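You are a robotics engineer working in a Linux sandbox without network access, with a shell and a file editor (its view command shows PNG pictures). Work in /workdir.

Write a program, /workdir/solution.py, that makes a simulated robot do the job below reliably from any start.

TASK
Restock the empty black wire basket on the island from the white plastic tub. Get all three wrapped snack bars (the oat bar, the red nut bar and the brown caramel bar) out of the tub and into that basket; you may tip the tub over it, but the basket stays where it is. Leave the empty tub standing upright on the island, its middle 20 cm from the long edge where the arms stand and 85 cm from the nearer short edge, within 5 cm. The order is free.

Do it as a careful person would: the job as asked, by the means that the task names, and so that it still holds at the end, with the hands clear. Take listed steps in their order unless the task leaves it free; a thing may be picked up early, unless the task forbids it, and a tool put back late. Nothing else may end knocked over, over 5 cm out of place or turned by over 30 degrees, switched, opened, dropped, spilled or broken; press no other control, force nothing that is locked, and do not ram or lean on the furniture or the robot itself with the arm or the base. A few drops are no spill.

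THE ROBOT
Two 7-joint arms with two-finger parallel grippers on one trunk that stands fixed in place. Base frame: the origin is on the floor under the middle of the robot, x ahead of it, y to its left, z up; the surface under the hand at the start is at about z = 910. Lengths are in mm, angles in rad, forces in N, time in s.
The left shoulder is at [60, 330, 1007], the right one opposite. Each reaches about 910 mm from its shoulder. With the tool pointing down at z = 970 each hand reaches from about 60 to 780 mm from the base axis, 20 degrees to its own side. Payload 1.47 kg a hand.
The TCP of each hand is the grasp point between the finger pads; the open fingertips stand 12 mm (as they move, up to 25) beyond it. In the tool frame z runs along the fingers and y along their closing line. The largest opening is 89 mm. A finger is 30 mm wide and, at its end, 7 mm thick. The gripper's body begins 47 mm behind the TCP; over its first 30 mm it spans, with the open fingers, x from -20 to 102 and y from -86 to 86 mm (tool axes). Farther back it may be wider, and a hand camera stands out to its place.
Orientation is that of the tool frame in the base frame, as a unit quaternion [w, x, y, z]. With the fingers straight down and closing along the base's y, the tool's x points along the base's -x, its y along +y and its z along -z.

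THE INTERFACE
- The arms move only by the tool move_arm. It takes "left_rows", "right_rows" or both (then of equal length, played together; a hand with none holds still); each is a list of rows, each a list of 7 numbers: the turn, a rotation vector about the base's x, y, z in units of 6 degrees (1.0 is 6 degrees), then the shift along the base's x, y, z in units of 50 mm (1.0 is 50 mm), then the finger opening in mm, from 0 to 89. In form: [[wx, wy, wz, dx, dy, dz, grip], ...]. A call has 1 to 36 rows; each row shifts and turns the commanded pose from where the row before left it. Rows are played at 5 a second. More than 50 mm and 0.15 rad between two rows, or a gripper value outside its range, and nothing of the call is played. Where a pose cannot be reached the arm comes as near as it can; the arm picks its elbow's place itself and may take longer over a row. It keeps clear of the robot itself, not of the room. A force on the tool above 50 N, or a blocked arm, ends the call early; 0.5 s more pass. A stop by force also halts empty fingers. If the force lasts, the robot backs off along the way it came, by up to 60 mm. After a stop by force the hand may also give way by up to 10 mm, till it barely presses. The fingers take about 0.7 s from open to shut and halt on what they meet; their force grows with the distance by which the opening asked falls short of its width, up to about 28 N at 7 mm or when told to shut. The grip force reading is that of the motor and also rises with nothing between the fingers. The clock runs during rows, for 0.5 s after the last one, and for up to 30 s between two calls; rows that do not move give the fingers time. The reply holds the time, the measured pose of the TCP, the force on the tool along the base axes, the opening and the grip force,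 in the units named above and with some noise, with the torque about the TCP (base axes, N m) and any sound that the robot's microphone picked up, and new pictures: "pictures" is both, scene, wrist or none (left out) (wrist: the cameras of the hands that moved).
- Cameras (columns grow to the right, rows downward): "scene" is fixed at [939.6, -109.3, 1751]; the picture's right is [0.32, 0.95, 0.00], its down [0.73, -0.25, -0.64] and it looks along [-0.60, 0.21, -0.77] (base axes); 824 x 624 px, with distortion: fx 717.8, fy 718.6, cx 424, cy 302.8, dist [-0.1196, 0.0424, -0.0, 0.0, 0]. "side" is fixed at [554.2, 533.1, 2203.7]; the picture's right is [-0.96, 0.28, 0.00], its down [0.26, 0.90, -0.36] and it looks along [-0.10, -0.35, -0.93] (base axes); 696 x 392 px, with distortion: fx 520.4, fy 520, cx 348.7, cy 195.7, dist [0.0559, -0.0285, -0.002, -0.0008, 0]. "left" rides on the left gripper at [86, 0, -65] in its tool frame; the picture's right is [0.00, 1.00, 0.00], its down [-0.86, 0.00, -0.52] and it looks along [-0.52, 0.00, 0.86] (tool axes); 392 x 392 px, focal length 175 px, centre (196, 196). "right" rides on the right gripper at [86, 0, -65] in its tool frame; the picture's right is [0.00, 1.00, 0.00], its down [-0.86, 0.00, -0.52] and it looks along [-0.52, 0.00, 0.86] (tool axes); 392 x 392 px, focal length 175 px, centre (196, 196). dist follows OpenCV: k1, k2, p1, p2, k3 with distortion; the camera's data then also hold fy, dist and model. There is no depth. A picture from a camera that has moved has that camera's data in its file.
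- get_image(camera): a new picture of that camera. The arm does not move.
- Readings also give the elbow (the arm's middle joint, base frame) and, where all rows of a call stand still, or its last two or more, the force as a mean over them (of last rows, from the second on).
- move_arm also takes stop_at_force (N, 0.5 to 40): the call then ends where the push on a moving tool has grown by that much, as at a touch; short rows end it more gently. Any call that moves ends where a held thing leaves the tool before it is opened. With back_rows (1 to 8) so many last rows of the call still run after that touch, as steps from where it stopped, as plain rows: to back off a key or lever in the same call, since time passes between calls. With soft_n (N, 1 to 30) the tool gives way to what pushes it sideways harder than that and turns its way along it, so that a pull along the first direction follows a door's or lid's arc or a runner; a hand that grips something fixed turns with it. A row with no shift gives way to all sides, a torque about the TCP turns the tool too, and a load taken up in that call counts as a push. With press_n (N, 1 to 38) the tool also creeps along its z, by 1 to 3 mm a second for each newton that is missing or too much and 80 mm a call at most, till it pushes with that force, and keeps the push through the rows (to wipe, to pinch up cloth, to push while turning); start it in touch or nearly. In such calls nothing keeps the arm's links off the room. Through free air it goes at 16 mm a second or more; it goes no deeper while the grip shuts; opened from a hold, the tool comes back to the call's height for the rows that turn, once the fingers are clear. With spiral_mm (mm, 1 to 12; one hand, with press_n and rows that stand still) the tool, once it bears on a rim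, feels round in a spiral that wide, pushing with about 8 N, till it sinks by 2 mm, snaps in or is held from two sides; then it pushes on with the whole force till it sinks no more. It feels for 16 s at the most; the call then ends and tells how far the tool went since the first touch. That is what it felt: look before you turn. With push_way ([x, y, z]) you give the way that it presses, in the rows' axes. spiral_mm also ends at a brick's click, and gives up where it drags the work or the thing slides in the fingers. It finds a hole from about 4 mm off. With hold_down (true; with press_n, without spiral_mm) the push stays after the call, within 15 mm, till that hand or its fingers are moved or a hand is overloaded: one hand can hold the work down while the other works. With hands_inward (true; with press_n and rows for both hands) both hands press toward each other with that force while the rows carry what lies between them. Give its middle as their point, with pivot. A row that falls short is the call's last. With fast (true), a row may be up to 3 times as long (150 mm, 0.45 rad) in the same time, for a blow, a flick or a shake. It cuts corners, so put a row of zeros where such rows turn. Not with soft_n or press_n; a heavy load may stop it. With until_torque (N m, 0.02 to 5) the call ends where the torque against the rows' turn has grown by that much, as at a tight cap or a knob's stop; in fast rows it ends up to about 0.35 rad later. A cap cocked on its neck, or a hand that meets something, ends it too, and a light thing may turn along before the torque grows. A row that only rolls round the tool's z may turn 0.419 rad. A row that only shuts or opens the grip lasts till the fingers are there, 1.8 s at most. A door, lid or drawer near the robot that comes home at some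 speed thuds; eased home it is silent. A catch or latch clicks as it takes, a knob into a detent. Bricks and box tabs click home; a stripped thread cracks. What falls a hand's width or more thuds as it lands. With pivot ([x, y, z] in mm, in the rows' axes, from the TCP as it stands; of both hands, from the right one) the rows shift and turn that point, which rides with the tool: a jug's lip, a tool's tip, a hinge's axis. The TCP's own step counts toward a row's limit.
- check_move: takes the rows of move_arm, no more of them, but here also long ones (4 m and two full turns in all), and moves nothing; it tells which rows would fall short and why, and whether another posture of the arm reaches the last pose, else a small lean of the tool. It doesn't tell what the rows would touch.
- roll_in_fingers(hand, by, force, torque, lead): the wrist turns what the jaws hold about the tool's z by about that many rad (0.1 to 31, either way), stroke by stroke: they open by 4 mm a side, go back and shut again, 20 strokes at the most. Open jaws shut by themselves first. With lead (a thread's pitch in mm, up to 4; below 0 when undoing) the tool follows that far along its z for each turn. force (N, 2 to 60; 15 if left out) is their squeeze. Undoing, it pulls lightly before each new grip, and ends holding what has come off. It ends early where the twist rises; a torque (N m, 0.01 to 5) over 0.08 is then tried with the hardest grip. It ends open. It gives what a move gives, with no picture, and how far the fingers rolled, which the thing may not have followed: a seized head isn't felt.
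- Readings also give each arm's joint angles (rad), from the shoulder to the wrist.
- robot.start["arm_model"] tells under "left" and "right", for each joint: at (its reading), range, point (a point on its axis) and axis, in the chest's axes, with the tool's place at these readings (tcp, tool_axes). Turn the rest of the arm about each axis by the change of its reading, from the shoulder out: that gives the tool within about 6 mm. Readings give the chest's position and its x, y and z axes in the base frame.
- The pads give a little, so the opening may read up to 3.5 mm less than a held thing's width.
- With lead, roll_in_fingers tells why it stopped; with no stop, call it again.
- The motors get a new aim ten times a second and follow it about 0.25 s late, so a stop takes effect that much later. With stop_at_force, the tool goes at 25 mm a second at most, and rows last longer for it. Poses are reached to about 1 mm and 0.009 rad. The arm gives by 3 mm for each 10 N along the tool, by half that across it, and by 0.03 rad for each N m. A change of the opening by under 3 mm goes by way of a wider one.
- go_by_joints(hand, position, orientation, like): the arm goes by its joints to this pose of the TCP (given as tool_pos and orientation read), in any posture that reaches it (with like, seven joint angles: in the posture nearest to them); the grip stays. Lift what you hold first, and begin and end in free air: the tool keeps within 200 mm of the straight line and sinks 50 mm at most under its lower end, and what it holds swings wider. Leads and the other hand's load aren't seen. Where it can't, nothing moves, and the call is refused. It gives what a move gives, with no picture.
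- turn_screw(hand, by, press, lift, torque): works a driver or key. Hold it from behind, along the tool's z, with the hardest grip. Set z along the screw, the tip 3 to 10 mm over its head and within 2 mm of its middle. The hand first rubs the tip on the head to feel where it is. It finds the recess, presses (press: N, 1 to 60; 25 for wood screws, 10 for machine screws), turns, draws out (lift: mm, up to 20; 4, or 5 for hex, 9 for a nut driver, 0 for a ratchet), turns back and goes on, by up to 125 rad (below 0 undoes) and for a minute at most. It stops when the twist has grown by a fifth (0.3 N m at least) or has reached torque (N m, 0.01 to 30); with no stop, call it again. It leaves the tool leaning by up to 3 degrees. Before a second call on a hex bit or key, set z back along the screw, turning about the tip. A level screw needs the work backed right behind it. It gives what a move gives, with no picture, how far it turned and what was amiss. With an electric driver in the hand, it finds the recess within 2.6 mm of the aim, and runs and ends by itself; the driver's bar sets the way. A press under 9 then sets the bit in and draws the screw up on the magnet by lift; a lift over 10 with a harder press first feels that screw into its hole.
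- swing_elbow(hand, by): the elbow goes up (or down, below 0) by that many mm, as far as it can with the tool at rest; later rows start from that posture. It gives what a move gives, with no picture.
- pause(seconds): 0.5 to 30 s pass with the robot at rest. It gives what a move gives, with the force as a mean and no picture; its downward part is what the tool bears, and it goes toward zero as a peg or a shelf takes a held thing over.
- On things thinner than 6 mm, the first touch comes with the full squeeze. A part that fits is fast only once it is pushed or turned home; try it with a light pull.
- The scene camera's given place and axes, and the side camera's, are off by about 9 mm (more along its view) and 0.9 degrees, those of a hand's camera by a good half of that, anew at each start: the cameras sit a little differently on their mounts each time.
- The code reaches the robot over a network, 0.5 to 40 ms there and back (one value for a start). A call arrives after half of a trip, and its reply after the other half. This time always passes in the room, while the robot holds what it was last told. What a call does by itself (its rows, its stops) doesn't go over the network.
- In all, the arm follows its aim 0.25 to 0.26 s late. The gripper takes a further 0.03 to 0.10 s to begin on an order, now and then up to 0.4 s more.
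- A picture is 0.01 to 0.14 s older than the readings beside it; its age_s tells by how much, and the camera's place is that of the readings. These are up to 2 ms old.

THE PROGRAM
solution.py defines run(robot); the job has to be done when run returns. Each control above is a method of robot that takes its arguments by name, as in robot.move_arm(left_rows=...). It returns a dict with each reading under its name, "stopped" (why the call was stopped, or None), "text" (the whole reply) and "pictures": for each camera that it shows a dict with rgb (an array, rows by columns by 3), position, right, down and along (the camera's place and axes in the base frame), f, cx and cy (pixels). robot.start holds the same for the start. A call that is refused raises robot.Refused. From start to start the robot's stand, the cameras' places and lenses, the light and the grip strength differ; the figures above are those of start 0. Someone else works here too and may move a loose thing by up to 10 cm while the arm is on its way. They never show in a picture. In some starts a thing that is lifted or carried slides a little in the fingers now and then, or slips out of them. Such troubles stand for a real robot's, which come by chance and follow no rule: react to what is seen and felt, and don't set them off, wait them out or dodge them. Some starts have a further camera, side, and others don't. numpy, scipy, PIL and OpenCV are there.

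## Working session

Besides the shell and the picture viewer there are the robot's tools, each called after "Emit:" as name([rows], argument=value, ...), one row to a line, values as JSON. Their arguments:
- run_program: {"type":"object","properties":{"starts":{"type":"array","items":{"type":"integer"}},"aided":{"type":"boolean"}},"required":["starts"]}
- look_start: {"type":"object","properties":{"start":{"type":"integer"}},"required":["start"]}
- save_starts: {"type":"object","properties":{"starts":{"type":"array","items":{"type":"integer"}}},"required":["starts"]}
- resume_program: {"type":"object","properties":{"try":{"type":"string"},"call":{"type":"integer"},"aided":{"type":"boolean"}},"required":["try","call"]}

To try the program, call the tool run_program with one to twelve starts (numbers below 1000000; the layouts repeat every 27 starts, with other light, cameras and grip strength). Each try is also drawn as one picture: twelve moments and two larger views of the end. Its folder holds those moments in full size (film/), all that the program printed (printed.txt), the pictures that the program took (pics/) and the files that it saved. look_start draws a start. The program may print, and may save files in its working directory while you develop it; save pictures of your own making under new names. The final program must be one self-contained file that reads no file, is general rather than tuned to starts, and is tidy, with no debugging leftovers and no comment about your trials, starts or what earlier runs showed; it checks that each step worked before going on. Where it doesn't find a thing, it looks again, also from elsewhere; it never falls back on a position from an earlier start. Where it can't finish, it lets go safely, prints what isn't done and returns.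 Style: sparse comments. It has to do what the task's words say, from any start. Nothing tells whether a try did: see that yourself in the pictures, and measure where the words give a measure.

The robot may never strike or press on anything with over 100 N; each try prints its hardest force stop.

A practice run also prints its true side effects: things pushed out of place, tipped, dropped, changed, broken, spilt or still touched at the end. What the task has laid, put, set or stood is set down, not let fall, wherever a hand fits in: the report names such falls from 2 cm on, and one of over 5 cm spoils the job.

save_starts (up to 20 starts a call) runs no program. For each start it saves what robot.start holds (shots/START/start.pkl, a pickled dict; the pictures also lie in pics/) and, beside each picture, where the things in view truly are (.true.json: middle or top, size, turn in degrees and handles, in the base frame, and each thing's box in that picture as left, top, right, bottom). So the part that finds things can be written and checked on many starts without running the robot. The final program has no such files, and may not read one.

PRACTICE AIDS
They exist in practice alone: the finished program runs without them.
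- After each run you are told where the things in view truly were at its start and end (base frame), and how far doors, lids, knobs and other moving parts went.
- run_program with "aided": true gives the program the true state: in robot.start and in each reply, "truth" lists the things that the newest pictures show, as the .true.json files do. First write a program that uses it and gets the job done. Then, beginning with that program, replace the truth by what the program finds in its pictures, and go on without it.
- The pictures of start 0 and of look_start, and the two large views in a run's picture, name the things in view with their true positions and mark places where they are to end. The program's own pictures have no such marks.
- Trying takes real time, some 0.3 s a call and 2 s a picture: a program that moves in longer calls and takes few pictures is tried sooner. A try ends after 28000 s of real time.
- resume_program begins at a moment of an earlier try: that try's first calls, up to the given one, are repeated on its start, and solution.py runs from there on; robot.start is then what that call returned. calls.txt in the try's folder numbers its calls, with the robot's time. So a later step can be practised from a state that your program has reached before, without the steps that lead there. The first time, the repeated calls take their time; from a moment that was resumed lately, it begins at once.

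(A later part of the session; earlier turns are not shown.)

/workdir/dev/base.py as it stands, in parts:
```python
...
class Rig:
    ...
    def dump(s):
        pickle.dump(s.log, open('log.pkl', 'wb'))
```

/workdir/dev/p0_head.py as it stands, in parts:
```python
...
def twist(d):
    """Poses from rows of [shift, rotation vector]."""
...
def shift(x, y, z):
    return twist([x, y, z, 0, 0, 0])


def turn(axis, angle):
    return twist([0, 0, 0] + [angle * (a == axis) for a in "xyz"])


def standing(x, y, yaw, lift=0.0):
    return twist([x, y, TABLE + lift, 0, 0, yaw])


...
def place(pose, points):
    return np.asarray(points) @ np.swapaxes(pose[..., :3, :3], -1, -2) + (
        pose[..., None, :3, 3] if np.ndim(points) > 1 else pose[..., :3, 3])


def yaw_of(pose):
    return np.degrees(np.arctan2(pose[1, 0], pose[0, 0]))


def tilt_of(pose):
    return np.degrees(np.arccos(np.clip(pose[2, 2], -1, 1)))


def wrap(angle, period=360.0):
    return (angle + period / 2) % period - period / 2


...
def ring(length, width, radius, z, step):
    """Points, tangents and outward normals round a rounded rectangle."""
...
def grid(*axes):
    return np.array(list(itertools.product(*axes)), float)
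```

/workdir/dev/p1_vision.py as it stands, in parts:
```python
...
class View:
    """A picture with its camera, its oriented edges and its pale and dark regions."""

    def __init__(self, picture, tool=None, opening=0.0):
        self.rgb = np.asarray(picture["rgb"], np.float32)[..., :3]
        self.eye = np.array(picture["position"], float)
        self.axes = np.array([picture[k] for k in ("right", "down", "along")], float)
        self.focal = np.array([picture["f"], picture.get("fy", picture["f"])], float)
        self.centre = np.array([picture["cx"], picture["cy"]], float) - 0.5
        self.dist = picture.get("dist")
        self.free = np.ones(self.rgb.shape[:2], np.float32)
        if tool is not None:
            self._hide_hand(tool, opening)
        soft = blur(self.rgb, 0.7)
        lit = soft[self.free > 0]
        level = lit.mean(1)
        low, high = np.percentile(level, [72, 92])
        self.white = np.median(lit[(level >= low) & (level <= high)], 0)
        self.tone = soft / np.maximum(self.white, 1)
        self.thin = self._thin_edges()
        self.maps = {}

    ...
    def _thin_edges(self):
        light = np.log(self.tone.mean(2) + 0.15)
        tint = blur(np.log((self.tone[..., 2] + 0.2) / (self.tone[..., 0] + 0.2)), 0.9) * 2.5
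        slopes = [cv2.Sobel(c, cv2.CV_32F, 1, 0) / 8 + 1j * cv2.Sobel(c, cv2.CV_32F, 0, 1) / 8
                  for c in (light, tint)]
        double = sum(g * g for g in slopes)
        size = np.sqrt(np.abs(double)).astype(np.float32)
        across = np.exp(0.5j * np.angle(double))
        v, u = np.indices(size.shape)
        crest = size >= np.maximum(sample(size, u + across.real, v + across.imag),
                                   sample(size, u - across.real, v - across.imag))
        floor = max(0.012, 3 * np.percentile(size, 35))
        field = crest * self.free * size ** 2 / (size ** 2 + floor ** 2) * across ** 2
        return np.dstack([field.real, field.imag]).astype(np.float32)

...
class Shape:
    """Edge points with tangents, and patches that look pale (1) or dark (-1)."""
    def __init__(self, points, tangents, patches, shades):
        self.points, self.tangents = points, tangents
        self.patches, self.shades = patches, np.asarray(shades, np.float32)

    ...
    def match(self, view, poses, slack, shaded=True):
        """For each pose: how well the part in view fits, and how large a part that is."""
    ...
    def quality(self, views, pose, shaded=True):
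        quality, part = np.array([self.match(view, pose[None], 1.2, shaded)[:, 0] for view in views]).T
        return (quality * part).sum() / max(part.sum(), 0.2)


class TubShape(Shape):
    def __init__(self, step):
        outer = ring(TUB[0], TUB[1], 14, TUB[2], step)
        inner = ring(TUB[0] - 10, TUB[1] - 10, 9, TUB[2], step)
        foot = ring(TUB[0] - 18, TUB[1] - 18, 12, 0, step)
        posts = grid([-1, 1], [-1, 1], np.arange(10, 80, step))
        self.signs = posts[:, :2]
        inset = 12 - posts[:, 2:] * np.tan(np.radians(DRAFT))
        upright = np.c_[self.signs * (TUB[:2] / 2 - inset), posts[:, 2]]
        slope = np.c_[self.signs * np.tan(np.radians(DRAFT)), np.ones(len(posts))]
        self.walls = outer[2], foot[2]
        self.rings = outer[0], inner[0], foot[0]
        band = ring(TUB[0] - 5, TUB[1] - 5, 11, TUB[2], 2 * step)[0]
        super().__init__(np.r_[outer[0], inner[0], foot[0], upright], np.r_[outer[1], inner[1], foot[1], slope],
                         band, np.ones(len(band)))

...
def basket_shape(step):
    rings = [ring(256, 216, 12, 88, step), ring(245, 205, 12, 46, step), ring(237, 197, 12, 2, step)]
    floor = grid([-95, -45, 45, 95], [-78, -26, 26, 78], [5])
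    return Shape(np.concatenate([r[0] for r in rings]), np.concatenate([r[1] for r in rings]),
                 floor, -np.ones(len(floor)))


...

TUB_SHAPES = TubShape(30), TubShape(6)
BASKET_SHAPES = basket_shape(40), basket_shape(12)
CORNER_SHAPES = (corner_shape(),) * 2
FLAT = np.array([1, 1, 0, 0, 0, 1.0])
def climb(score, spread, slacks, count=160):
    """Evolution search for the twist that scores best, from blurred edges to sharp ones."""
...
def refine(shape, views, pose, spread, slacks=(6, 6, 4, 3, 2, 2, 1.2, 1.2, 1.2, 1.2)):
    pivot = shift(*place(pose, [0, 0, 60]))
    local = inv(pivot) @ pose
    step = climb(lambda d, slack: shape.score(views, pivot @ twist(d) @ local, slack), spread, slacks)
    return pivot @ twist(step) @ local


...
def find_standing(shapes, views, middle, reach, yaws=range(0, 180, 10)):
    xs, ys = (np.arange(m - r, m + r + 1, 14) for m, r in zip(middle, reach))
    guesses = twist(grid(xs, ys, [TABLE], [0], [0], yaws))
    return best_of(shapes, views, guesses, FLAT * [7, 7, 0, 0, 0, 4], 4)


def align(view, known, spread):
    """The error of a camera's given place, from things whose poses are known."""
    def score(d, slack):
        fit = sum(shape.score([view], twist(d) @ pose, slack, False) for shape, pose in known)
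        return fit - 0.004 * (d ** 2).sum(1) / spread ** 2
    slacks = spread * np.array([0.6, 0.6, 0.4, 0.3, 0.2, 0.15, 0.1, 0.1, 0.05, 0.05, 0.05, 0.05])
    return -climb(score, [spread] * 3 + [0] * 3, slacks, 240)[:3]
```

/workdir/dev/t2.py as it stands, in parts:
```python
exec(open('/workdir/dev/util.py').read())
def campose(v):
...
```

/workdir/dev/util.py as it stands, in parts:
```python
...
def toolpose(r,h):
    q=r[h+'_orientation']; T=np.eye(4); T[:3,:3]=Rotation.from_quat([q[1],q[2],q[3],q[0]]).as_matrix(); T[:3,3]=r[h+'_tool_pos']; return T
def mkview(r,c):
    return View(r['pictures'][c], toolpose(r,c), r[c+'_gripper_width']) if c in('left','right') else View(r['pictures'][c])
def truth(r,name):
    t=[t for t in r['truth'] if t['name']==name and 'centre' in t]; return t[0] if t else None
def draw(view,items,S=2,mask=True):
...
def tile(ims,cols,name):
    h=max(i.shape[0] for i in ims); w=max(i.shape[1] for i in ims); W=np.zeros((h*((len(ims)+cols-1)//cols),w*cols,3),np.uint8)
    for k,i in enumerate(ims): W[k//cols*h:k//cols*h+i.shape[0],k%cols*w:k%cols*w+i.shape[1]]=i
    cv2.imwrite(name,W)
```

View /workdir/pics/a.png

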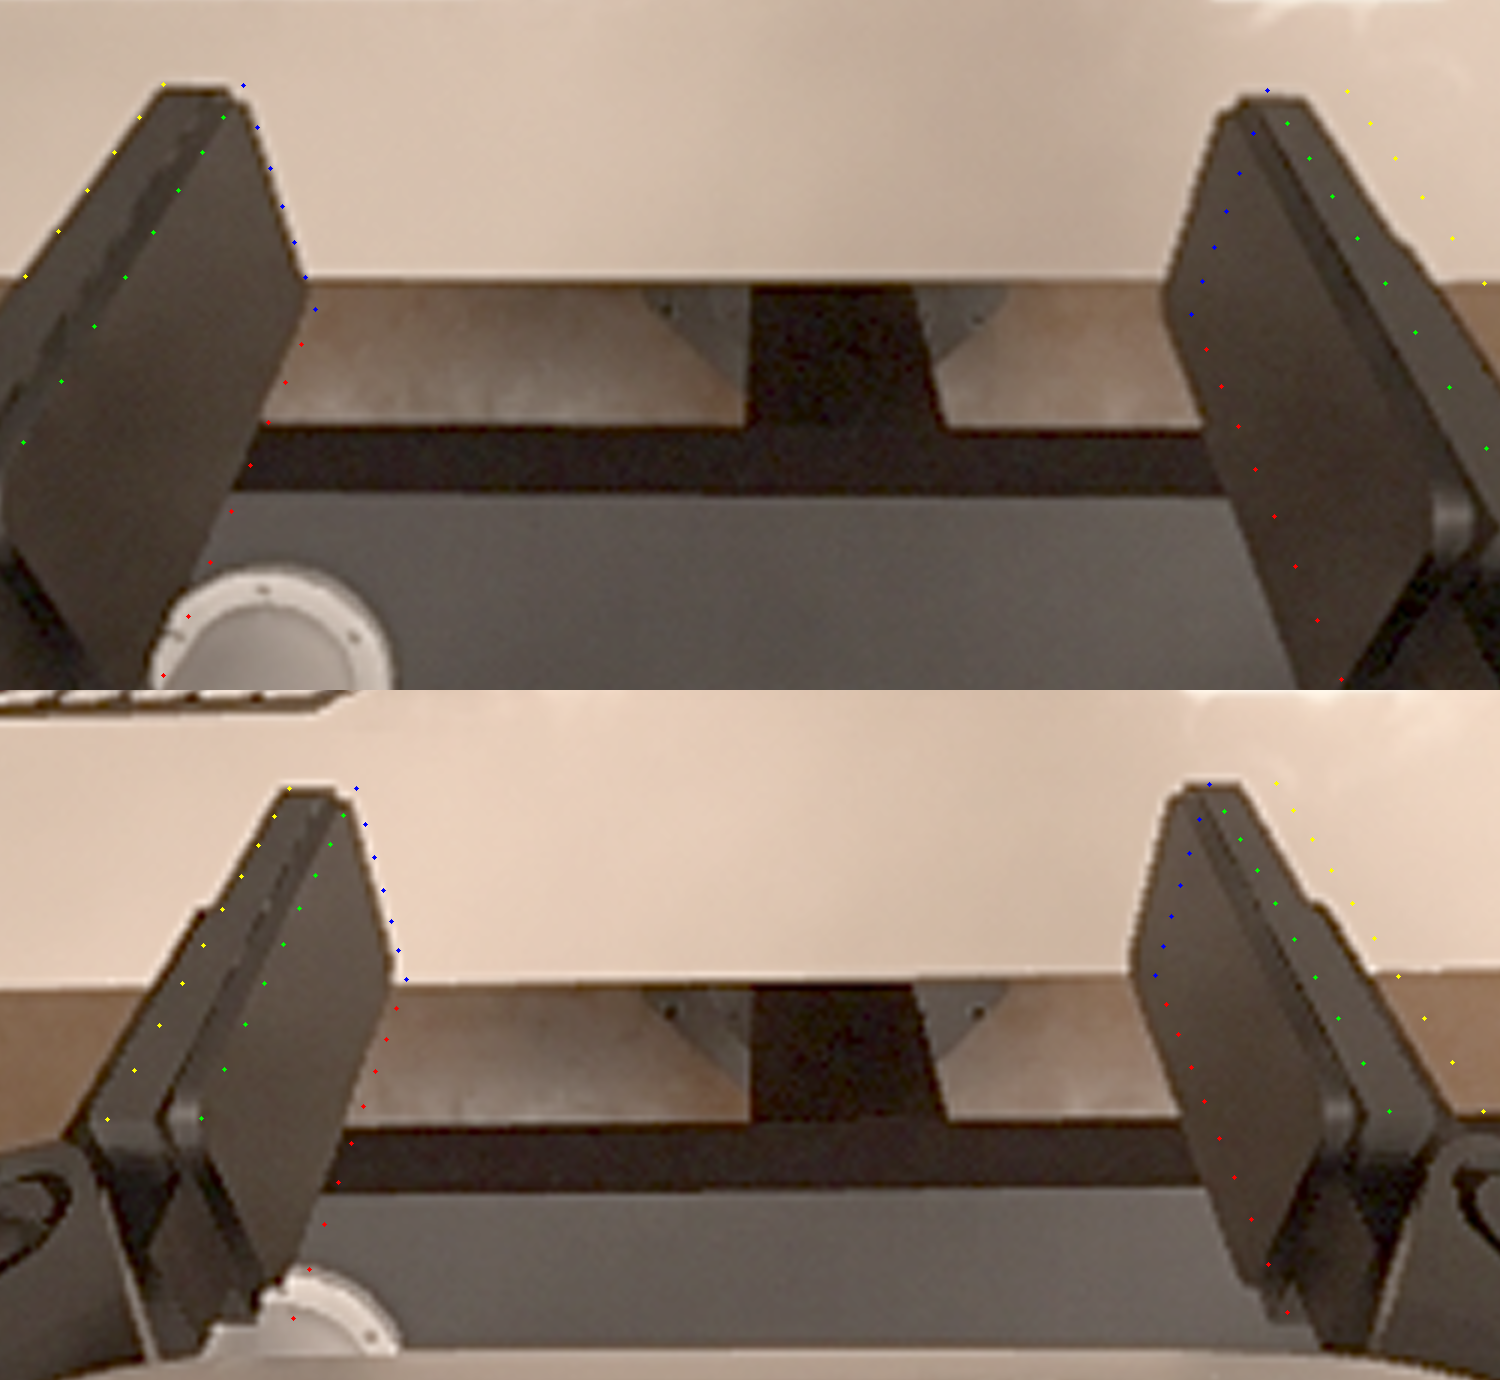

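```bash
cd /workdir; python3 - <<'E'
s=open('dev/p1_vision.py').read()
s=s.replace('''    def __init__(self, picture, tool=None, opening=0.0):
        self.rgb = np.asarray(picture["rgb"], np.float32)[..., :3]
        self.eye = np.array(picture["position"], float)
        self.axes = np.array([picture[k] for k in ("right", "down", "along")], float)
''','''    def __init__(self, picture, error, tool=None, opening=0.0):
        self.rgb = np.asarray(picture["rgb"], np.float32)[..., :3]
        self.axes = np.array([picture[k] for k in ("right", "down", "along")], float)
        self.eye = np.array(picture["position"], float) + np.asarray(error) @ self.axes
''')
s=s.replace('''foot = ring(TUB[0] - 18, TUB[1] - 18, 12, 0, step)''','''foot = ring(TUB[0] - 21, TUB[1] - 21, 12, 0, step)''')
s=s.replace("inset = 12 - posts","inset = 13.5 - posts")
s=s.replace("[ring(256, 216, 12, 88, step), ring(245, 205, 12, 46, step), ring(237, 197, 12, 2, step)]","[ring(257, 217, 12, 86, step), ring(248, 208, 12, 47, step), ring(242, 202, 12, 6, step)]")
s=s.replace('''TUB_SHAPES = ''','''def finger_shape():
    """The outline of the wide open fingers, as the hand's camera sees it."""
    lines = [((-14, 44.4, 11), (14, 44.4, 11), 8), ((15, 46, 12), (15, 50.5, 12), 6),
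             ((-15, 44.4, 10), (-15, 44.4, -22), 8), ((15, 51, 11), (15, 51, 0), 6)]
    points = np.concatenate([np.linspace(a, b, n) for a, b, n in lines])
    tangents = np.concatenate([np.tile(np.abs(np.sign(np.subtract(b, a))), (n, 1)) for a, b, n in lines])
    pads = grid([-11, 0, 11], [-44.4, 44.4], [-15, -4, 7])
    return Shape(np.r_[points, points * [1, -1, 1]], np.r_[tangents, tangents], pads, -np.ones(len(pads)))


FINGER_SHAPE = finger_shape()
TUB_SHAPES = ''')
i=s.index('def align(')
s=s[:i]+'''def camera_error(sights, spread, sharpest):
    """How far a camera is off its given place, in its own axes, from (view, shape, known pose) triples."""
    def score(d, slack):
        fit = sum(shape.score([view], twist(np.c_[-d[:, :3] @ view.axes, d[:, 3:]]) @ pose, slack)
                  for view, shape, pose in sights)
        return fit - 0.005 * ((d[:, :3] / spread) ** 2).sum(1)
    slacks = sharpest * np.array([8, 6, 4, 4, 3, 2, 2, 1, 1, 1, 1, 1])
    tries = np.array([climb(score, np.r_[spread, 0, 0, 0], slacks, 320) for _ in range(3)])
    return tries[np.argmax(score(tries, sharpest)), :3]


def track_held(views, tool, grip):
    """The tub's pose in the tool frame; a pinched wall can only slide and turn between the pads."""
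    def score(d, slack):
        return (TUB_SHAPES[1].score(views, tool @ twist(d) @ grip, slack, False)
                - 0.002 * ((d / [12, 1.5, 40, 1.2, 4, 1]) ** 2).sum(1))
    slacks = (3, 3, 2, 2, 1.2, 1.2, 0.6, 0.6, 0.6)
    starts = twist([[-0.35 * s, 0, s, 0, 0, 0] for s in range(0, 60, 3)])
    fits = TUB_SHAPES[1].score(views, tool @ starts @ grip, 2, False)
    tries = []
    for start in (starts[0], starts[np.argmax(fits)]):
        base = np.r_[start[:3, 3], 0, 0, 0]
        tries.append(base + climb(lambda d, slack: score(base + d, slack), [3, 1, 4, 0.7, 2, 0.5], slacks))
    grip = twist(tries[np.argmax(score(np.array(tries), 0.6))]) @ grip
    return grip, TUB_SHAPES[1].quality(views, tool @ grip, False)

'''
open('dev/p1_vision.py','w').write(s)
s=open('dev/util.py').read()
s=s.replace('''def mkview(r,c):
    return View(r['pictures'][c], toolpose(r,c), r[c+'_gripper_width']) if c in('left','right') else View(r['pictures'][c])''','''def mkview(r,c,e=(0,0,0),hide=True):
    return View(r['pictures'][c], e, toolpose(r,c), r[c+'_gripper_width']) if hide and c in('left','right') else View(r['pictures'][c],e)''')
open('dev/util.py','w').write(s)
E
cat > dev/t3.py <<'E'
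exec(open('/workdir/dev/util.py').read())
ims=[]; CT=pickle.load(open('dev/camtrue.pkl','rb')); E={}
for s in range(11,23):
    L=pickle.load(open(f'runs/006_start{s}/log.pkl','rb'))
    t0=time.time()
    sights=[(mkview(L[i],'left',hide=False),FINGER_SHAPE,toolpose(L[i],'left')) for i in (1,2)]
    e=camera_error(sights,np.array([5,5,9.]),.6); E[s]=e
    qf=[FINGER_SHAPE.quality([mkview(L[i],'left',e,False)],toolpose(L[i],'left')) for i in (1,2)]
    a,b,c=(mkview(L[i],'left',e) for i in (1,2,3))
    tb=np.array(truth(L[1],'cookie basket')['centre']); tt=np.array(truth(L[2],'white tub')['centre'])
    B,qb=find_standing(BASKET_SHAPES,[a],(600,200),(200,300))
    T,qt=find_standing(TUB_SHAPES,[b],(600,0),(200,300))
    T2,qt2=find_standing(TUB_SHAPES,[c],T[:2,3],(120,120))
    C,qc=find_standing(CORNER_SHAPES,[a],(330,650),(200,300),range(-16,17,4))
    f=lambda x:np.round(x,1)
    print(s,'e',f(e-CT[s][:3]),np.array(qf),'B',f(B[:2,3]-tb[:2]),round(wrap(yaw_of(B)-90,180),1),round(qb,2),'T',f(T[:2,3]-tt[:2]),round(wrap(yaw_of(T)-90,180),1),round(qt,2),'T2',f(T2[:2,3]-tt[:2]),round(qt2,2),'C',f(C[:2,3]-tb[:2]+[230,-340]),round(yaw_of(C),1),round(qc,2),round(time.time()-t0,1))
pickle.dump(E,open('dev/camfing.pkl','wb'))
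E
python3 dev/t3.py
```

```text
11 e [ 2.2 -1.5 -2.5] [0.83 0.84] B [-0.6 -1.6] -0.0 0.78 T [ 1.  -3.6] -0.2 0.66 T2 [ 1.3 -2.8] 0.69 C [-1.8 -1. ] -0.1 0.95 1.2
12 e [-3.1  0.4 -4. ] [0.88 0.68] B [ 0.7 -0.3] -0.2 0.79 T [ 2.3 -1.2] -0.6 0.68 T2 [ 1.9 -3. ] 0.64 C [-0.6  3.3] -0.2 0.94 1.1
13 e [ 2.6 -1.  -3.3] [0.85 0.87] B [ 1.4 -4.6] -0.3 0.7 T [ 1.9 -4.8] -0.6 0.7 T2 [ 2.6 -2.6] 0.68 C [0.6 1. ] -0.4 0.85 1.1
14 e [-2.9 -0.3 -2.7] [0.82 0.8 ] B [-2.3  0.2] 0.1 0.78 T [-0.3 -0.9] -0.1 0.67 T2 [ 0.7 -2.7] 0.66 C [-3.3  1.1] -0.1 0.93 1.1
15 e [-4.   1.6 -4.3] [0.81 0.74] B [ 4.3 -1.5] 0.4 0.78 T [ 4.2 -3.1] -0.5 0.65 T2 [ 2.  -3.1] 0.67 C [ 0.8 -1.8] 0.3 0.86 1.1
16 e [-2.4  0.4 -3. ] [0.87 0.84] B [ 0.1 -3.5] -0.7 0.69 T [ 1.2 -4.9] -1.0 0.71 T2 [ 2.4 -3.3] 0.67 C [2.3 3.1] -0.7 0.99 1.1
17 e [ 1.8 -1.  -2.7] [0.88 0.89] B [-0.9  0. ] 0.4 0.76 T [ 1.9 -1.9] 0.4 0.69 T2 [ 0.5 -2. ] 0.68 C [-4.3 -0.3] 0.3 0.96 1.1
18 e [ 3.4 -1.3 -2.5] [0.81 0.83] B [-2.   1.4] 0.0 0.73 T [-1.6  2.1] -0.2 0.74 T2 [ 1.2 -2.2] 0.65 C [-5.2  3.4] 0.1 0.81 1.1
19 e [ 3.5 -1.  -3.1] [0.75 0.74] B [1.5 1.2] 0.1 0.73 T [ 2.3 -2.5] -0.4 0.64 T2 [ 2.2 -3. ] 0.64 C [-2.2  4. ] 0.2 0.95 1.1
20 e [ 2.6 -2.  -2.3] [0.75 0.74] B [-1.3 -1.3] 0.2 0.72 T [ 0.4 -2.6] -0.0 0.67 T2 [ 0.8 -2.6] 0.69 C [-3.8 -0.1] 0.0 0.83 1.1
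21 e [-0.7 -1.8 -2.4] [0.88 0.9 ] B [-3.2  0.2] 0.2 0.76 T [-1.7  0.3] 0.4 0.7 T2 [ 0.3 -3.1] 0.66 C [-5.8 -0.2] 0.1 0.9 1.1
22 e [-0.7 -0.3 -4.4] [0.83 0.73] B [ 1.9 -1.6] 0.2 0.66 T [ 2.5 -3.4] -0.3 0.61 T2 [ 2.  -2.5] 0.62 C [-2.   1.3] 0.0 0.91 1.1
```

```bash
cd /workdir; sed -i 's/44\.4/43.4/g; s/(15, 46, 12), (15, 50.5, 12)/(15, 45, 12), (15, 49.5, 12)/; s/(15, 51, 11), (15, 51, 0)/(15, 50, 11), (15, 50, 0)/' dev/p1_vision.py; python3 dev/t3.py | cut -c1-150 | head -12
cat > dev/t4.py <<'E'
exec(open('/workdir/dev/util.py').read())
E=pickle.load(open('dev/camfing.pkl','rb')); ims=[]
for s,i in ((13,3),(17,5),(22,10)):
    L=pickle.load(open(f'runs/006_start{s}/log.pkl','rb'))
    v=mkview(L[i],'left',E[s]); tt=truth(L[i],'white tub'); 
    T=shift(*tt['centre'])@turn('x',-tt['tilt'])@turn('z',90)@shift(0,0,-42.5)
    ims.append(draw(v,[(TUB_SHAPES[1],T)],mask=False)[150:600,:500]); 
    ims.append(cv2.resize(np.repeat((np.linalg.norm(v.thin,axis=2)*255).astype(np.uint8)[...,None],3,2),None,fx=2,fy=2,interpolation=cv2.INTER_NEAREST)[150:600,:500])
tile(ims[::2]+ims[1::2],3,'pics/a.png')
E
python3 dev/t4.py
```

```text
11 e [ 2.2 -1.  -0.1] [0.83 0.83] B [-2.  -1.5] -0.1 0.81 T [-1.3 -1.1] -0.2 0.74 T2 [-0.2 -2.9] 0.73 C [-1.4 -2.8] -0.2 0.95 1.1
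12 e [-3.   1.  -1.8] [0.86 0.66] B [-1.  -0.3] -0.3 0.82 T [0.6 0.3] -0.3 0.73 T2 [ 0.1 -3.1] 0.76 C [-0.4  1.4] -0.2 0.93 1.1
13 e [ 2.6 -0.4 -1. ] [0.83 0.86] B [-0.4 -3.1] -0.2 0.74 T [-0.1 -3. ] -0.6 0.65 T2 [ 1.2 -2.6] 0.78 C [ 0.7 -0.5] -0.5 0.86 1.1
14 e [-2.8  0.3 -0.4] [0.8  0.79] B [-4.2  0.2] 0.1 0.79 T [-2.7  0.7] -0.0 0.78 T2 [-1.  -2.8] 0.82 C [-3.3 -0.8] -0.1 0.95 1.1
15 e [-3.9  2.3 -1.9] [0.8  0.73] B [ 2.3 -1.7] 0.4 0.83 T [ 2.4 -0.9] -0.1 0.7 T2 [ 0.7 -3.1] 0.73 C [ 1.4 -3.5] 0.2 0.85 1.1
16 e [-2.3  0.9 -1.1] [0.85 0.83] B [-1.2 -1.7] -0.5 0.72 T [-0.5 -1.6] -1.1 0.66 T2 [ 1.  -3.3] 0.79 C [2.4 1.6] -0.7 1.01 1.1
17 e [ 1.9 -0.2 -0.2] [0.84 0.77] B [-2.7  0.1] 0.3 0.77 T [-0.4  0. ] 0.5 0.69 T2 [-1.4 -2.3] 0.8 C [-4.5 -2.2] 0.3 0.95 1.1
18 e [ 3.5 -0.8 -0.2] [0.79 0.82] B [-3.5  2.1] -0.0 0.72 T [-3.2  2.8] -0.1 0.84 T2 [-0.7 -2.2] 0.79 C [-4.8  1.9] 0.1 0.81 1.1
19 e [ 3.5 -0.5 -0.7] [0.74 0.73] B [-0.1  1.3] 0.1 0.76 T [-0.   0.1] -0.1 0.69 T2 [ 0.3 -3. ] 0.75 C [-2.   2.1] 0.2 0.95 1.1
20 e [ 2.7 -1.4 -0.1] [0.73 0.73] B [-2.7 -0.4] 0.2 0.72 T [-1.9  1. ] 0.2 0.73 T2 [-0.2 -2.6] 0.77 C [-4.1 -1.8] 0.1 0.83 1.1
21 e [-0.8 -0.8 -0.2] [0.85 0.81] B [-4.7  0.2] -0.0 0.73 T [-3.9  0.8] 0.3 0.81 T2 [-1.5 -3.1] 0.76 C [-6.3 -1.8] 0.1 0.91 1.1
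22 e [-0.7  0.5 -2.3] [0.82 0.72] B [ 0.2 -1.6] 0.0 0.7 T [-0.1 -0.7] -0.3 0.65 T2 [ 0.7 -2.6] 0.72 C [-2.  -0.3] 0.0 0.92 1.1
```

View /workdir/pics/a.png

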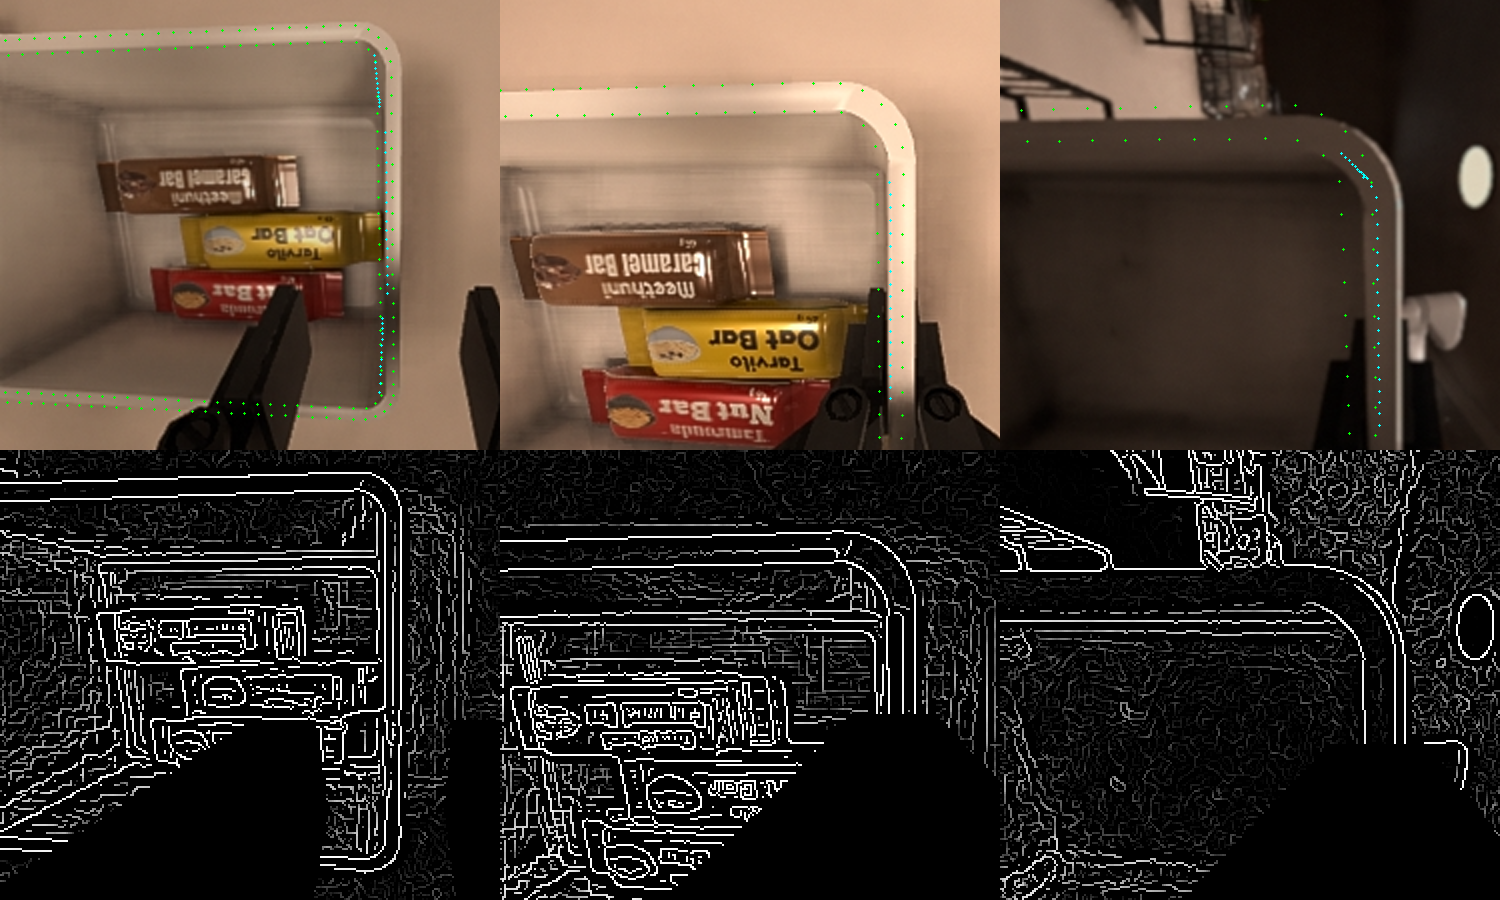

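```bash
cd /workdir; sed -i 's/floor = max(0.012, 3 \* np.percentile(size, 35))/floor = max(0.018, 4 * np.percentile(size, 35))/' dev/p1_vision.py
cat > dev/t5.py <<'E'
exec(open('/workdir/dev/util.py').read())
E=pickle.load(open('dev/camfing.pkl','rb')); D=[]
for s in range(11,23):
    L=pickle.load(open(f'runs/006_start{s}/log.pkl','rb'))
    tt=truth(L[2],'white tub')['centre']
    for i in (2,3): D.append((mkview(L[i],'left',E[s]),standing(tt[0],tt[1],90),i))
for l,w in ((200,150),(201,151),(202,152),(203,153),(204,154),(203,151),(204,152)):
  for band in (5,5.5,6):
    o,i_=ring(l,w,14,85,6),ring(l-2*band,w-2*band,14-band,85,6); sh=Shape(np.r_[o[0],i_[0]],np.r_[o[1],i_[1]],o[0],np.ones(len(o[0])))
    res=[]
    for v,T,i in D:
        P=refine(sh,[v],T,FLAT*[2,2,0,0,0,.5],(2,1.2,1.2,.6,.6,.6)); res.append([sh.match(v,P[None],.6,False)[0,0],*(P[:2,3]-T[:2,3])])
    res=np.array(res); print(l,w,band,res[::2].mean(0),res[1::2].mean(0))
E
python3 dev/t5.py
```

```text
200 150 5 [ 0.64 -0.92 -0.07] [ 0.73 -0.1  -2.86]
200 150 5.5 [ 0.61 -0.56 -0.48] [ 0.76  0.08 -3.01]
200 150 6 [ 0.58 -0.17 -0.88] [ 0.73  0.24 -3.22]
201 151 5 [ 0.71 -1.54  0.23] [ 0.7  -0.43 -2.3 ]
201 151 5.5 [ 0.69 -1.35  0.2 ] [ 0.77 -0.27 -2.48]
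201 151 6 [ 0.64 -1.15 -0.02] [ 0.77 -0.13 -2.68]
202 152 5 [ 0.75 -1.73  0.21] [ 0.65 -0.91 -1.75]
202 152 5.5 [ 0.76 -1.65  0.21] [ 0.72 -0.68 -1.92]
202 152 6 [ 0.73 -1.57  0.18] [ 0.74 -0.47 -2.14]
203 153 5 [ 0.73 -1.89  0.25] [ 0.61 -1.5  -1.21]
203 153 5.5 [ 0.77 -1.84  0.23] [ 0.66 -1.24 -1.41]
203 153 6 [ 0.78 -1.81  0.23] [ 0.67 -0.97 -1.61]
204 154 5 [ 0.67 -2.23  0.16] [ 0.61 -2.12 -0.74]
204 154 5.5 [ 0.73 -2.03  0.23] [ 0.64 -1.82 -0.91]
204 154 6 [ 0.76 -1.94  0.21] [ 0.63 -1.54 -1.12]
203 151 5 [ 0.71 -1.56  0.26] [ 0.71 -0.43 -1.25]
203 151 5.5 [ 0.72 -1.38  0.24] [ 0.77 -0.26 -1.43]
203 151 6 [ 0.69 -1.2   0.24] [ 0.76 -0.11 -1.65]
204 152 5 [ 0.71 -1.73  0.17] [ 0.65 -0.9  -0.72]
204 152 5.5 [ 0.74 -1.67  0.22] [ 0.72 -0.7  -0.9 ]
204 152 6 [ 0.74 -1.61  0.22] [ 0.74 -0.48 -1.12]
```

```bash
cd /workdir; python3 - <<'E'
s=open('dev/p1_vision.py').read()
s=s.replace("outer = ring(TUB[0], TUB[1], 14, TUB[2], step)","outer = ring(TUB[0] + 3, TUB[1] + 1.5, 14, TUB[2], step)").replace("inner = ring(TUB[0] - 10, TUB[1] - 10, 9, TUB[2], step)","inner = ring(TUB[0] - 8, TUB[1] - 9.5, 8.5, TUB[2], step)").replace("band = ring(TUB[0] - 5, TUB[1] - 5, 11","band = ring(TUB[0] - 2.5, TUB[1] - 4, 11")
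open('dev/p1_vision.py','w').write(s)
E
cat > dev/t6.py <<'E'
exec(open('/workdir/dev/util.py').read())
for run,s in [('005',s) for s in (2,7,9,10,4)]+[('006',s) for s in (13,15,17,18,20,21,22)]:
    L=pickle.load(open(f'runs/{run}_start{s}/log.pkl','rb'))
    t0=time.time()
    op=[r for r in L if 'left' in r['pictures'] and r['left_gripper_width']>85]
    e=camera_error([(mkview(r,'left',hide=False),FINGER_SHAPE,toolpose(r,'left')) for r in op],np.array([5,5,9.]),.6)
    held=[r for r in L if 'left' in r['pictures'] and 1<r['left_gripper_width']<6]
    r=held[0]; tt=truth(r,'white tub')['centre']; T=standing(tt[0],tt[1],90); B=standing(tt[0]+1,tt[1]+280,90)
    v=mkview(op[0],'scene'); es=camera_error([(v,TUB_SHAPES[1],T),(v,BASKET_SHAPES[1],B)],np.array([15,15,15.]),1.5)
    G0=inv(toolpose(r,'left'))@T
    for mode in (0,1):
        G=G0; o=[]
        for r in held:
            tool=toolpose(r,'left'); vs=[mkview(r,'left',e)]+([mkview(r,'scene',es)] if mode else [])
            G,q=track_held(vs,tool,G)
            tr=truth(r,'white tub')
            if tr: o.append(f"{np.linalg.norm(place(tool@G,[0,0,42.5])-tr['centre']):.0f}/{tilt_of(tool@G)-tr['tilt']:.0f}/{q:.2f}")
        print(run,s,mode,*o, es.round() if mode else '',round(time.time()-t0,1))
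E
python3 dev/t6.py
```

```text
005 2 0 3/1/0.38 6/-2/0.63 8/-1/0.39 18/-3/0.65 3/-1/0.72  1.3
005 2 1 6/2/0.63 7/-1/0.59 3/-2/0.51 17/-5/0.36 92/-1/0.30 [ 0.  9. 19.] 2.8
005 7 0 3/0/0.38 2/0/0.40 2/-0/0.28 2/-0/0.43  1.2
005 7 1 3/1/0.59 2/0/0.59 5/-1/0.57 3/-0/0.57 [ -5. -12.   7.] 2.5
005 9 0 1/1/0.44 1/0/0.46 6/-2/0.35 7/-1/0.50  1.2
005 9 1 1/1/0.61 2/0/0.60 6/-2/0.56 5/-1/0.57 [-21.  10.  14.] 2.4
005 10 0 1/1/0.39 4/-0/0.41 3/-1/0.27 1/1/0.38  1.2
005 10 1 3/2/0.51 3/-0/0.54 8/1/0.45 2/-2/0.50 [-20.  16.   8.] 2.5
005 4 0 1/1/0.43 1/0/0.43 3/-1/0.32 3/-2/0.43  1.2
005 4 1 4/3/0.61 1/2/0.60 3/-0/0.56 3/-1/0.60 [ 2. 12.  3.] 2.5
006 13 0 5/3/0.39 3/2/0.40 3/2/0.40 4/2/0.40 5/-1/0.38 4/-0/0.25 4/-0/0.27 2/-0/0.41 2/0/0.42 5/3/0.39 4/2/0.39  2.1
006 13 1 1/1/0.60 1/-0/0.58 3/-0/0.56 4/1/0.57 5/1/0.48 13/-1/0.45 11/-2/0.50 4/1/0.38 2/-0/0.54 7/3/0.55 2/2/0.51 [ 3. -6.  8.] 5.5
006 15 0 2/0/0.41 3/0/0.42 4/1/0.42 5/-0/0.44 4/-2/0.33 8/-0/0.25 35/-1/0.41 44/-1/0.38 110/-0/0.51 111/-0/0.46 113/1/0.48  2.0
006 15 1 3/2/0.60 3/1/0.59 3/1/0.60 1/1/0.53 3/0/0.52 8/1/0.51 4/1/0.53 1/-0/0.52 2/-0/0.60 6/-0/0.60 5/-0/0.58 [  9. -12. -19.] 5.5
006 17 0 4/1/0.52 3/-0/0.52 3/0/0.50 2/0/0.51 4/1/0.45 3/1/0.42 3/2/0.40 5/2/0.51  1.7
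006 17 1 3/2/0.55 3/1/0.52 4/2/0.55 2/2/0.50 2/1/0.53 6/-0/0.58 3/-3/0.59 3/0/0.35 [ 7. -8.  3.] 4.1
006 18 0 1/1/0.42 1/-1/0.43 0/-0/0.43 1/-0/0.44 4/-1/0.42 2/0/0.33 1/0/0.25 1/-1/0.41 2/-0/0.46 2/-0/0.42 4/1/0.43  2.0
006 18 1 2/2/0.62 1/0/0.59 2/-0/0.59 4/-0/0.59 4/0/0.64 7/1/0.56 8/1/0.52 3/-1/0.56 2/-2/0.61 5/-3/0.56 7/-2/0.59 [ 3.  9. 12.] 5.3
006 20 0 2/0/0.43 3/0/0.44 3/1/0.43 4/1/0.44 5/-0/0.33 4/0/0.31 3/1/0.30 1/-1/0.44 2/1/0.45 1/-1/0.42 1/-0/0.42  2.0
006 20 1 2/0/0.58 2/0/0.54 3/1/0.49 2/-0/0.44 7/0/0.41 13/-0/0.51 11/0/0.53 10/-0/0.46 14/-1/0.50 13/0/0.60 13/1/0.62 [-6. -9. 27.] 5.2
006 21 0 2/1/0.45 0/0/0.45 1/1/0.46 3/1/0.46 3/-3/0.40 0/-3/0.37 2/-3/0.35 4/2/0.47 5/3/0.47 6/3/0.46 6/2/0.45  2.0
006 21 1 2/2/0.59 2/2/0.64 2/1/0.65 3/2/0.61 3/-0/0.38 2/-1/0.51 2/-1/0.52 2/2/0.62 4/1/0.52 5/1/0.62 5/1/0.63 [2. 2. 7.] 5.2
006 22 0 1/1/0.33 1/-1/0.33 2/0/0.32 2/-0/0.34 11/2/0.23 17/4/0.32 13/4/0.30 29/5/0.50 37/9/0.46 35/12/0.55 35/12/0.55  2.0
006 22 1 3/2/0.56 3/-2/0.49 2/-1/0.52 1/-1/0.53 1/1/0.49 18/3/0.51 18/3/0.52 3/-1/0.48 1/-0/0.49 4/-1/0.55 4/-1/0.57 [  3. -11.  16.] 5.4
```

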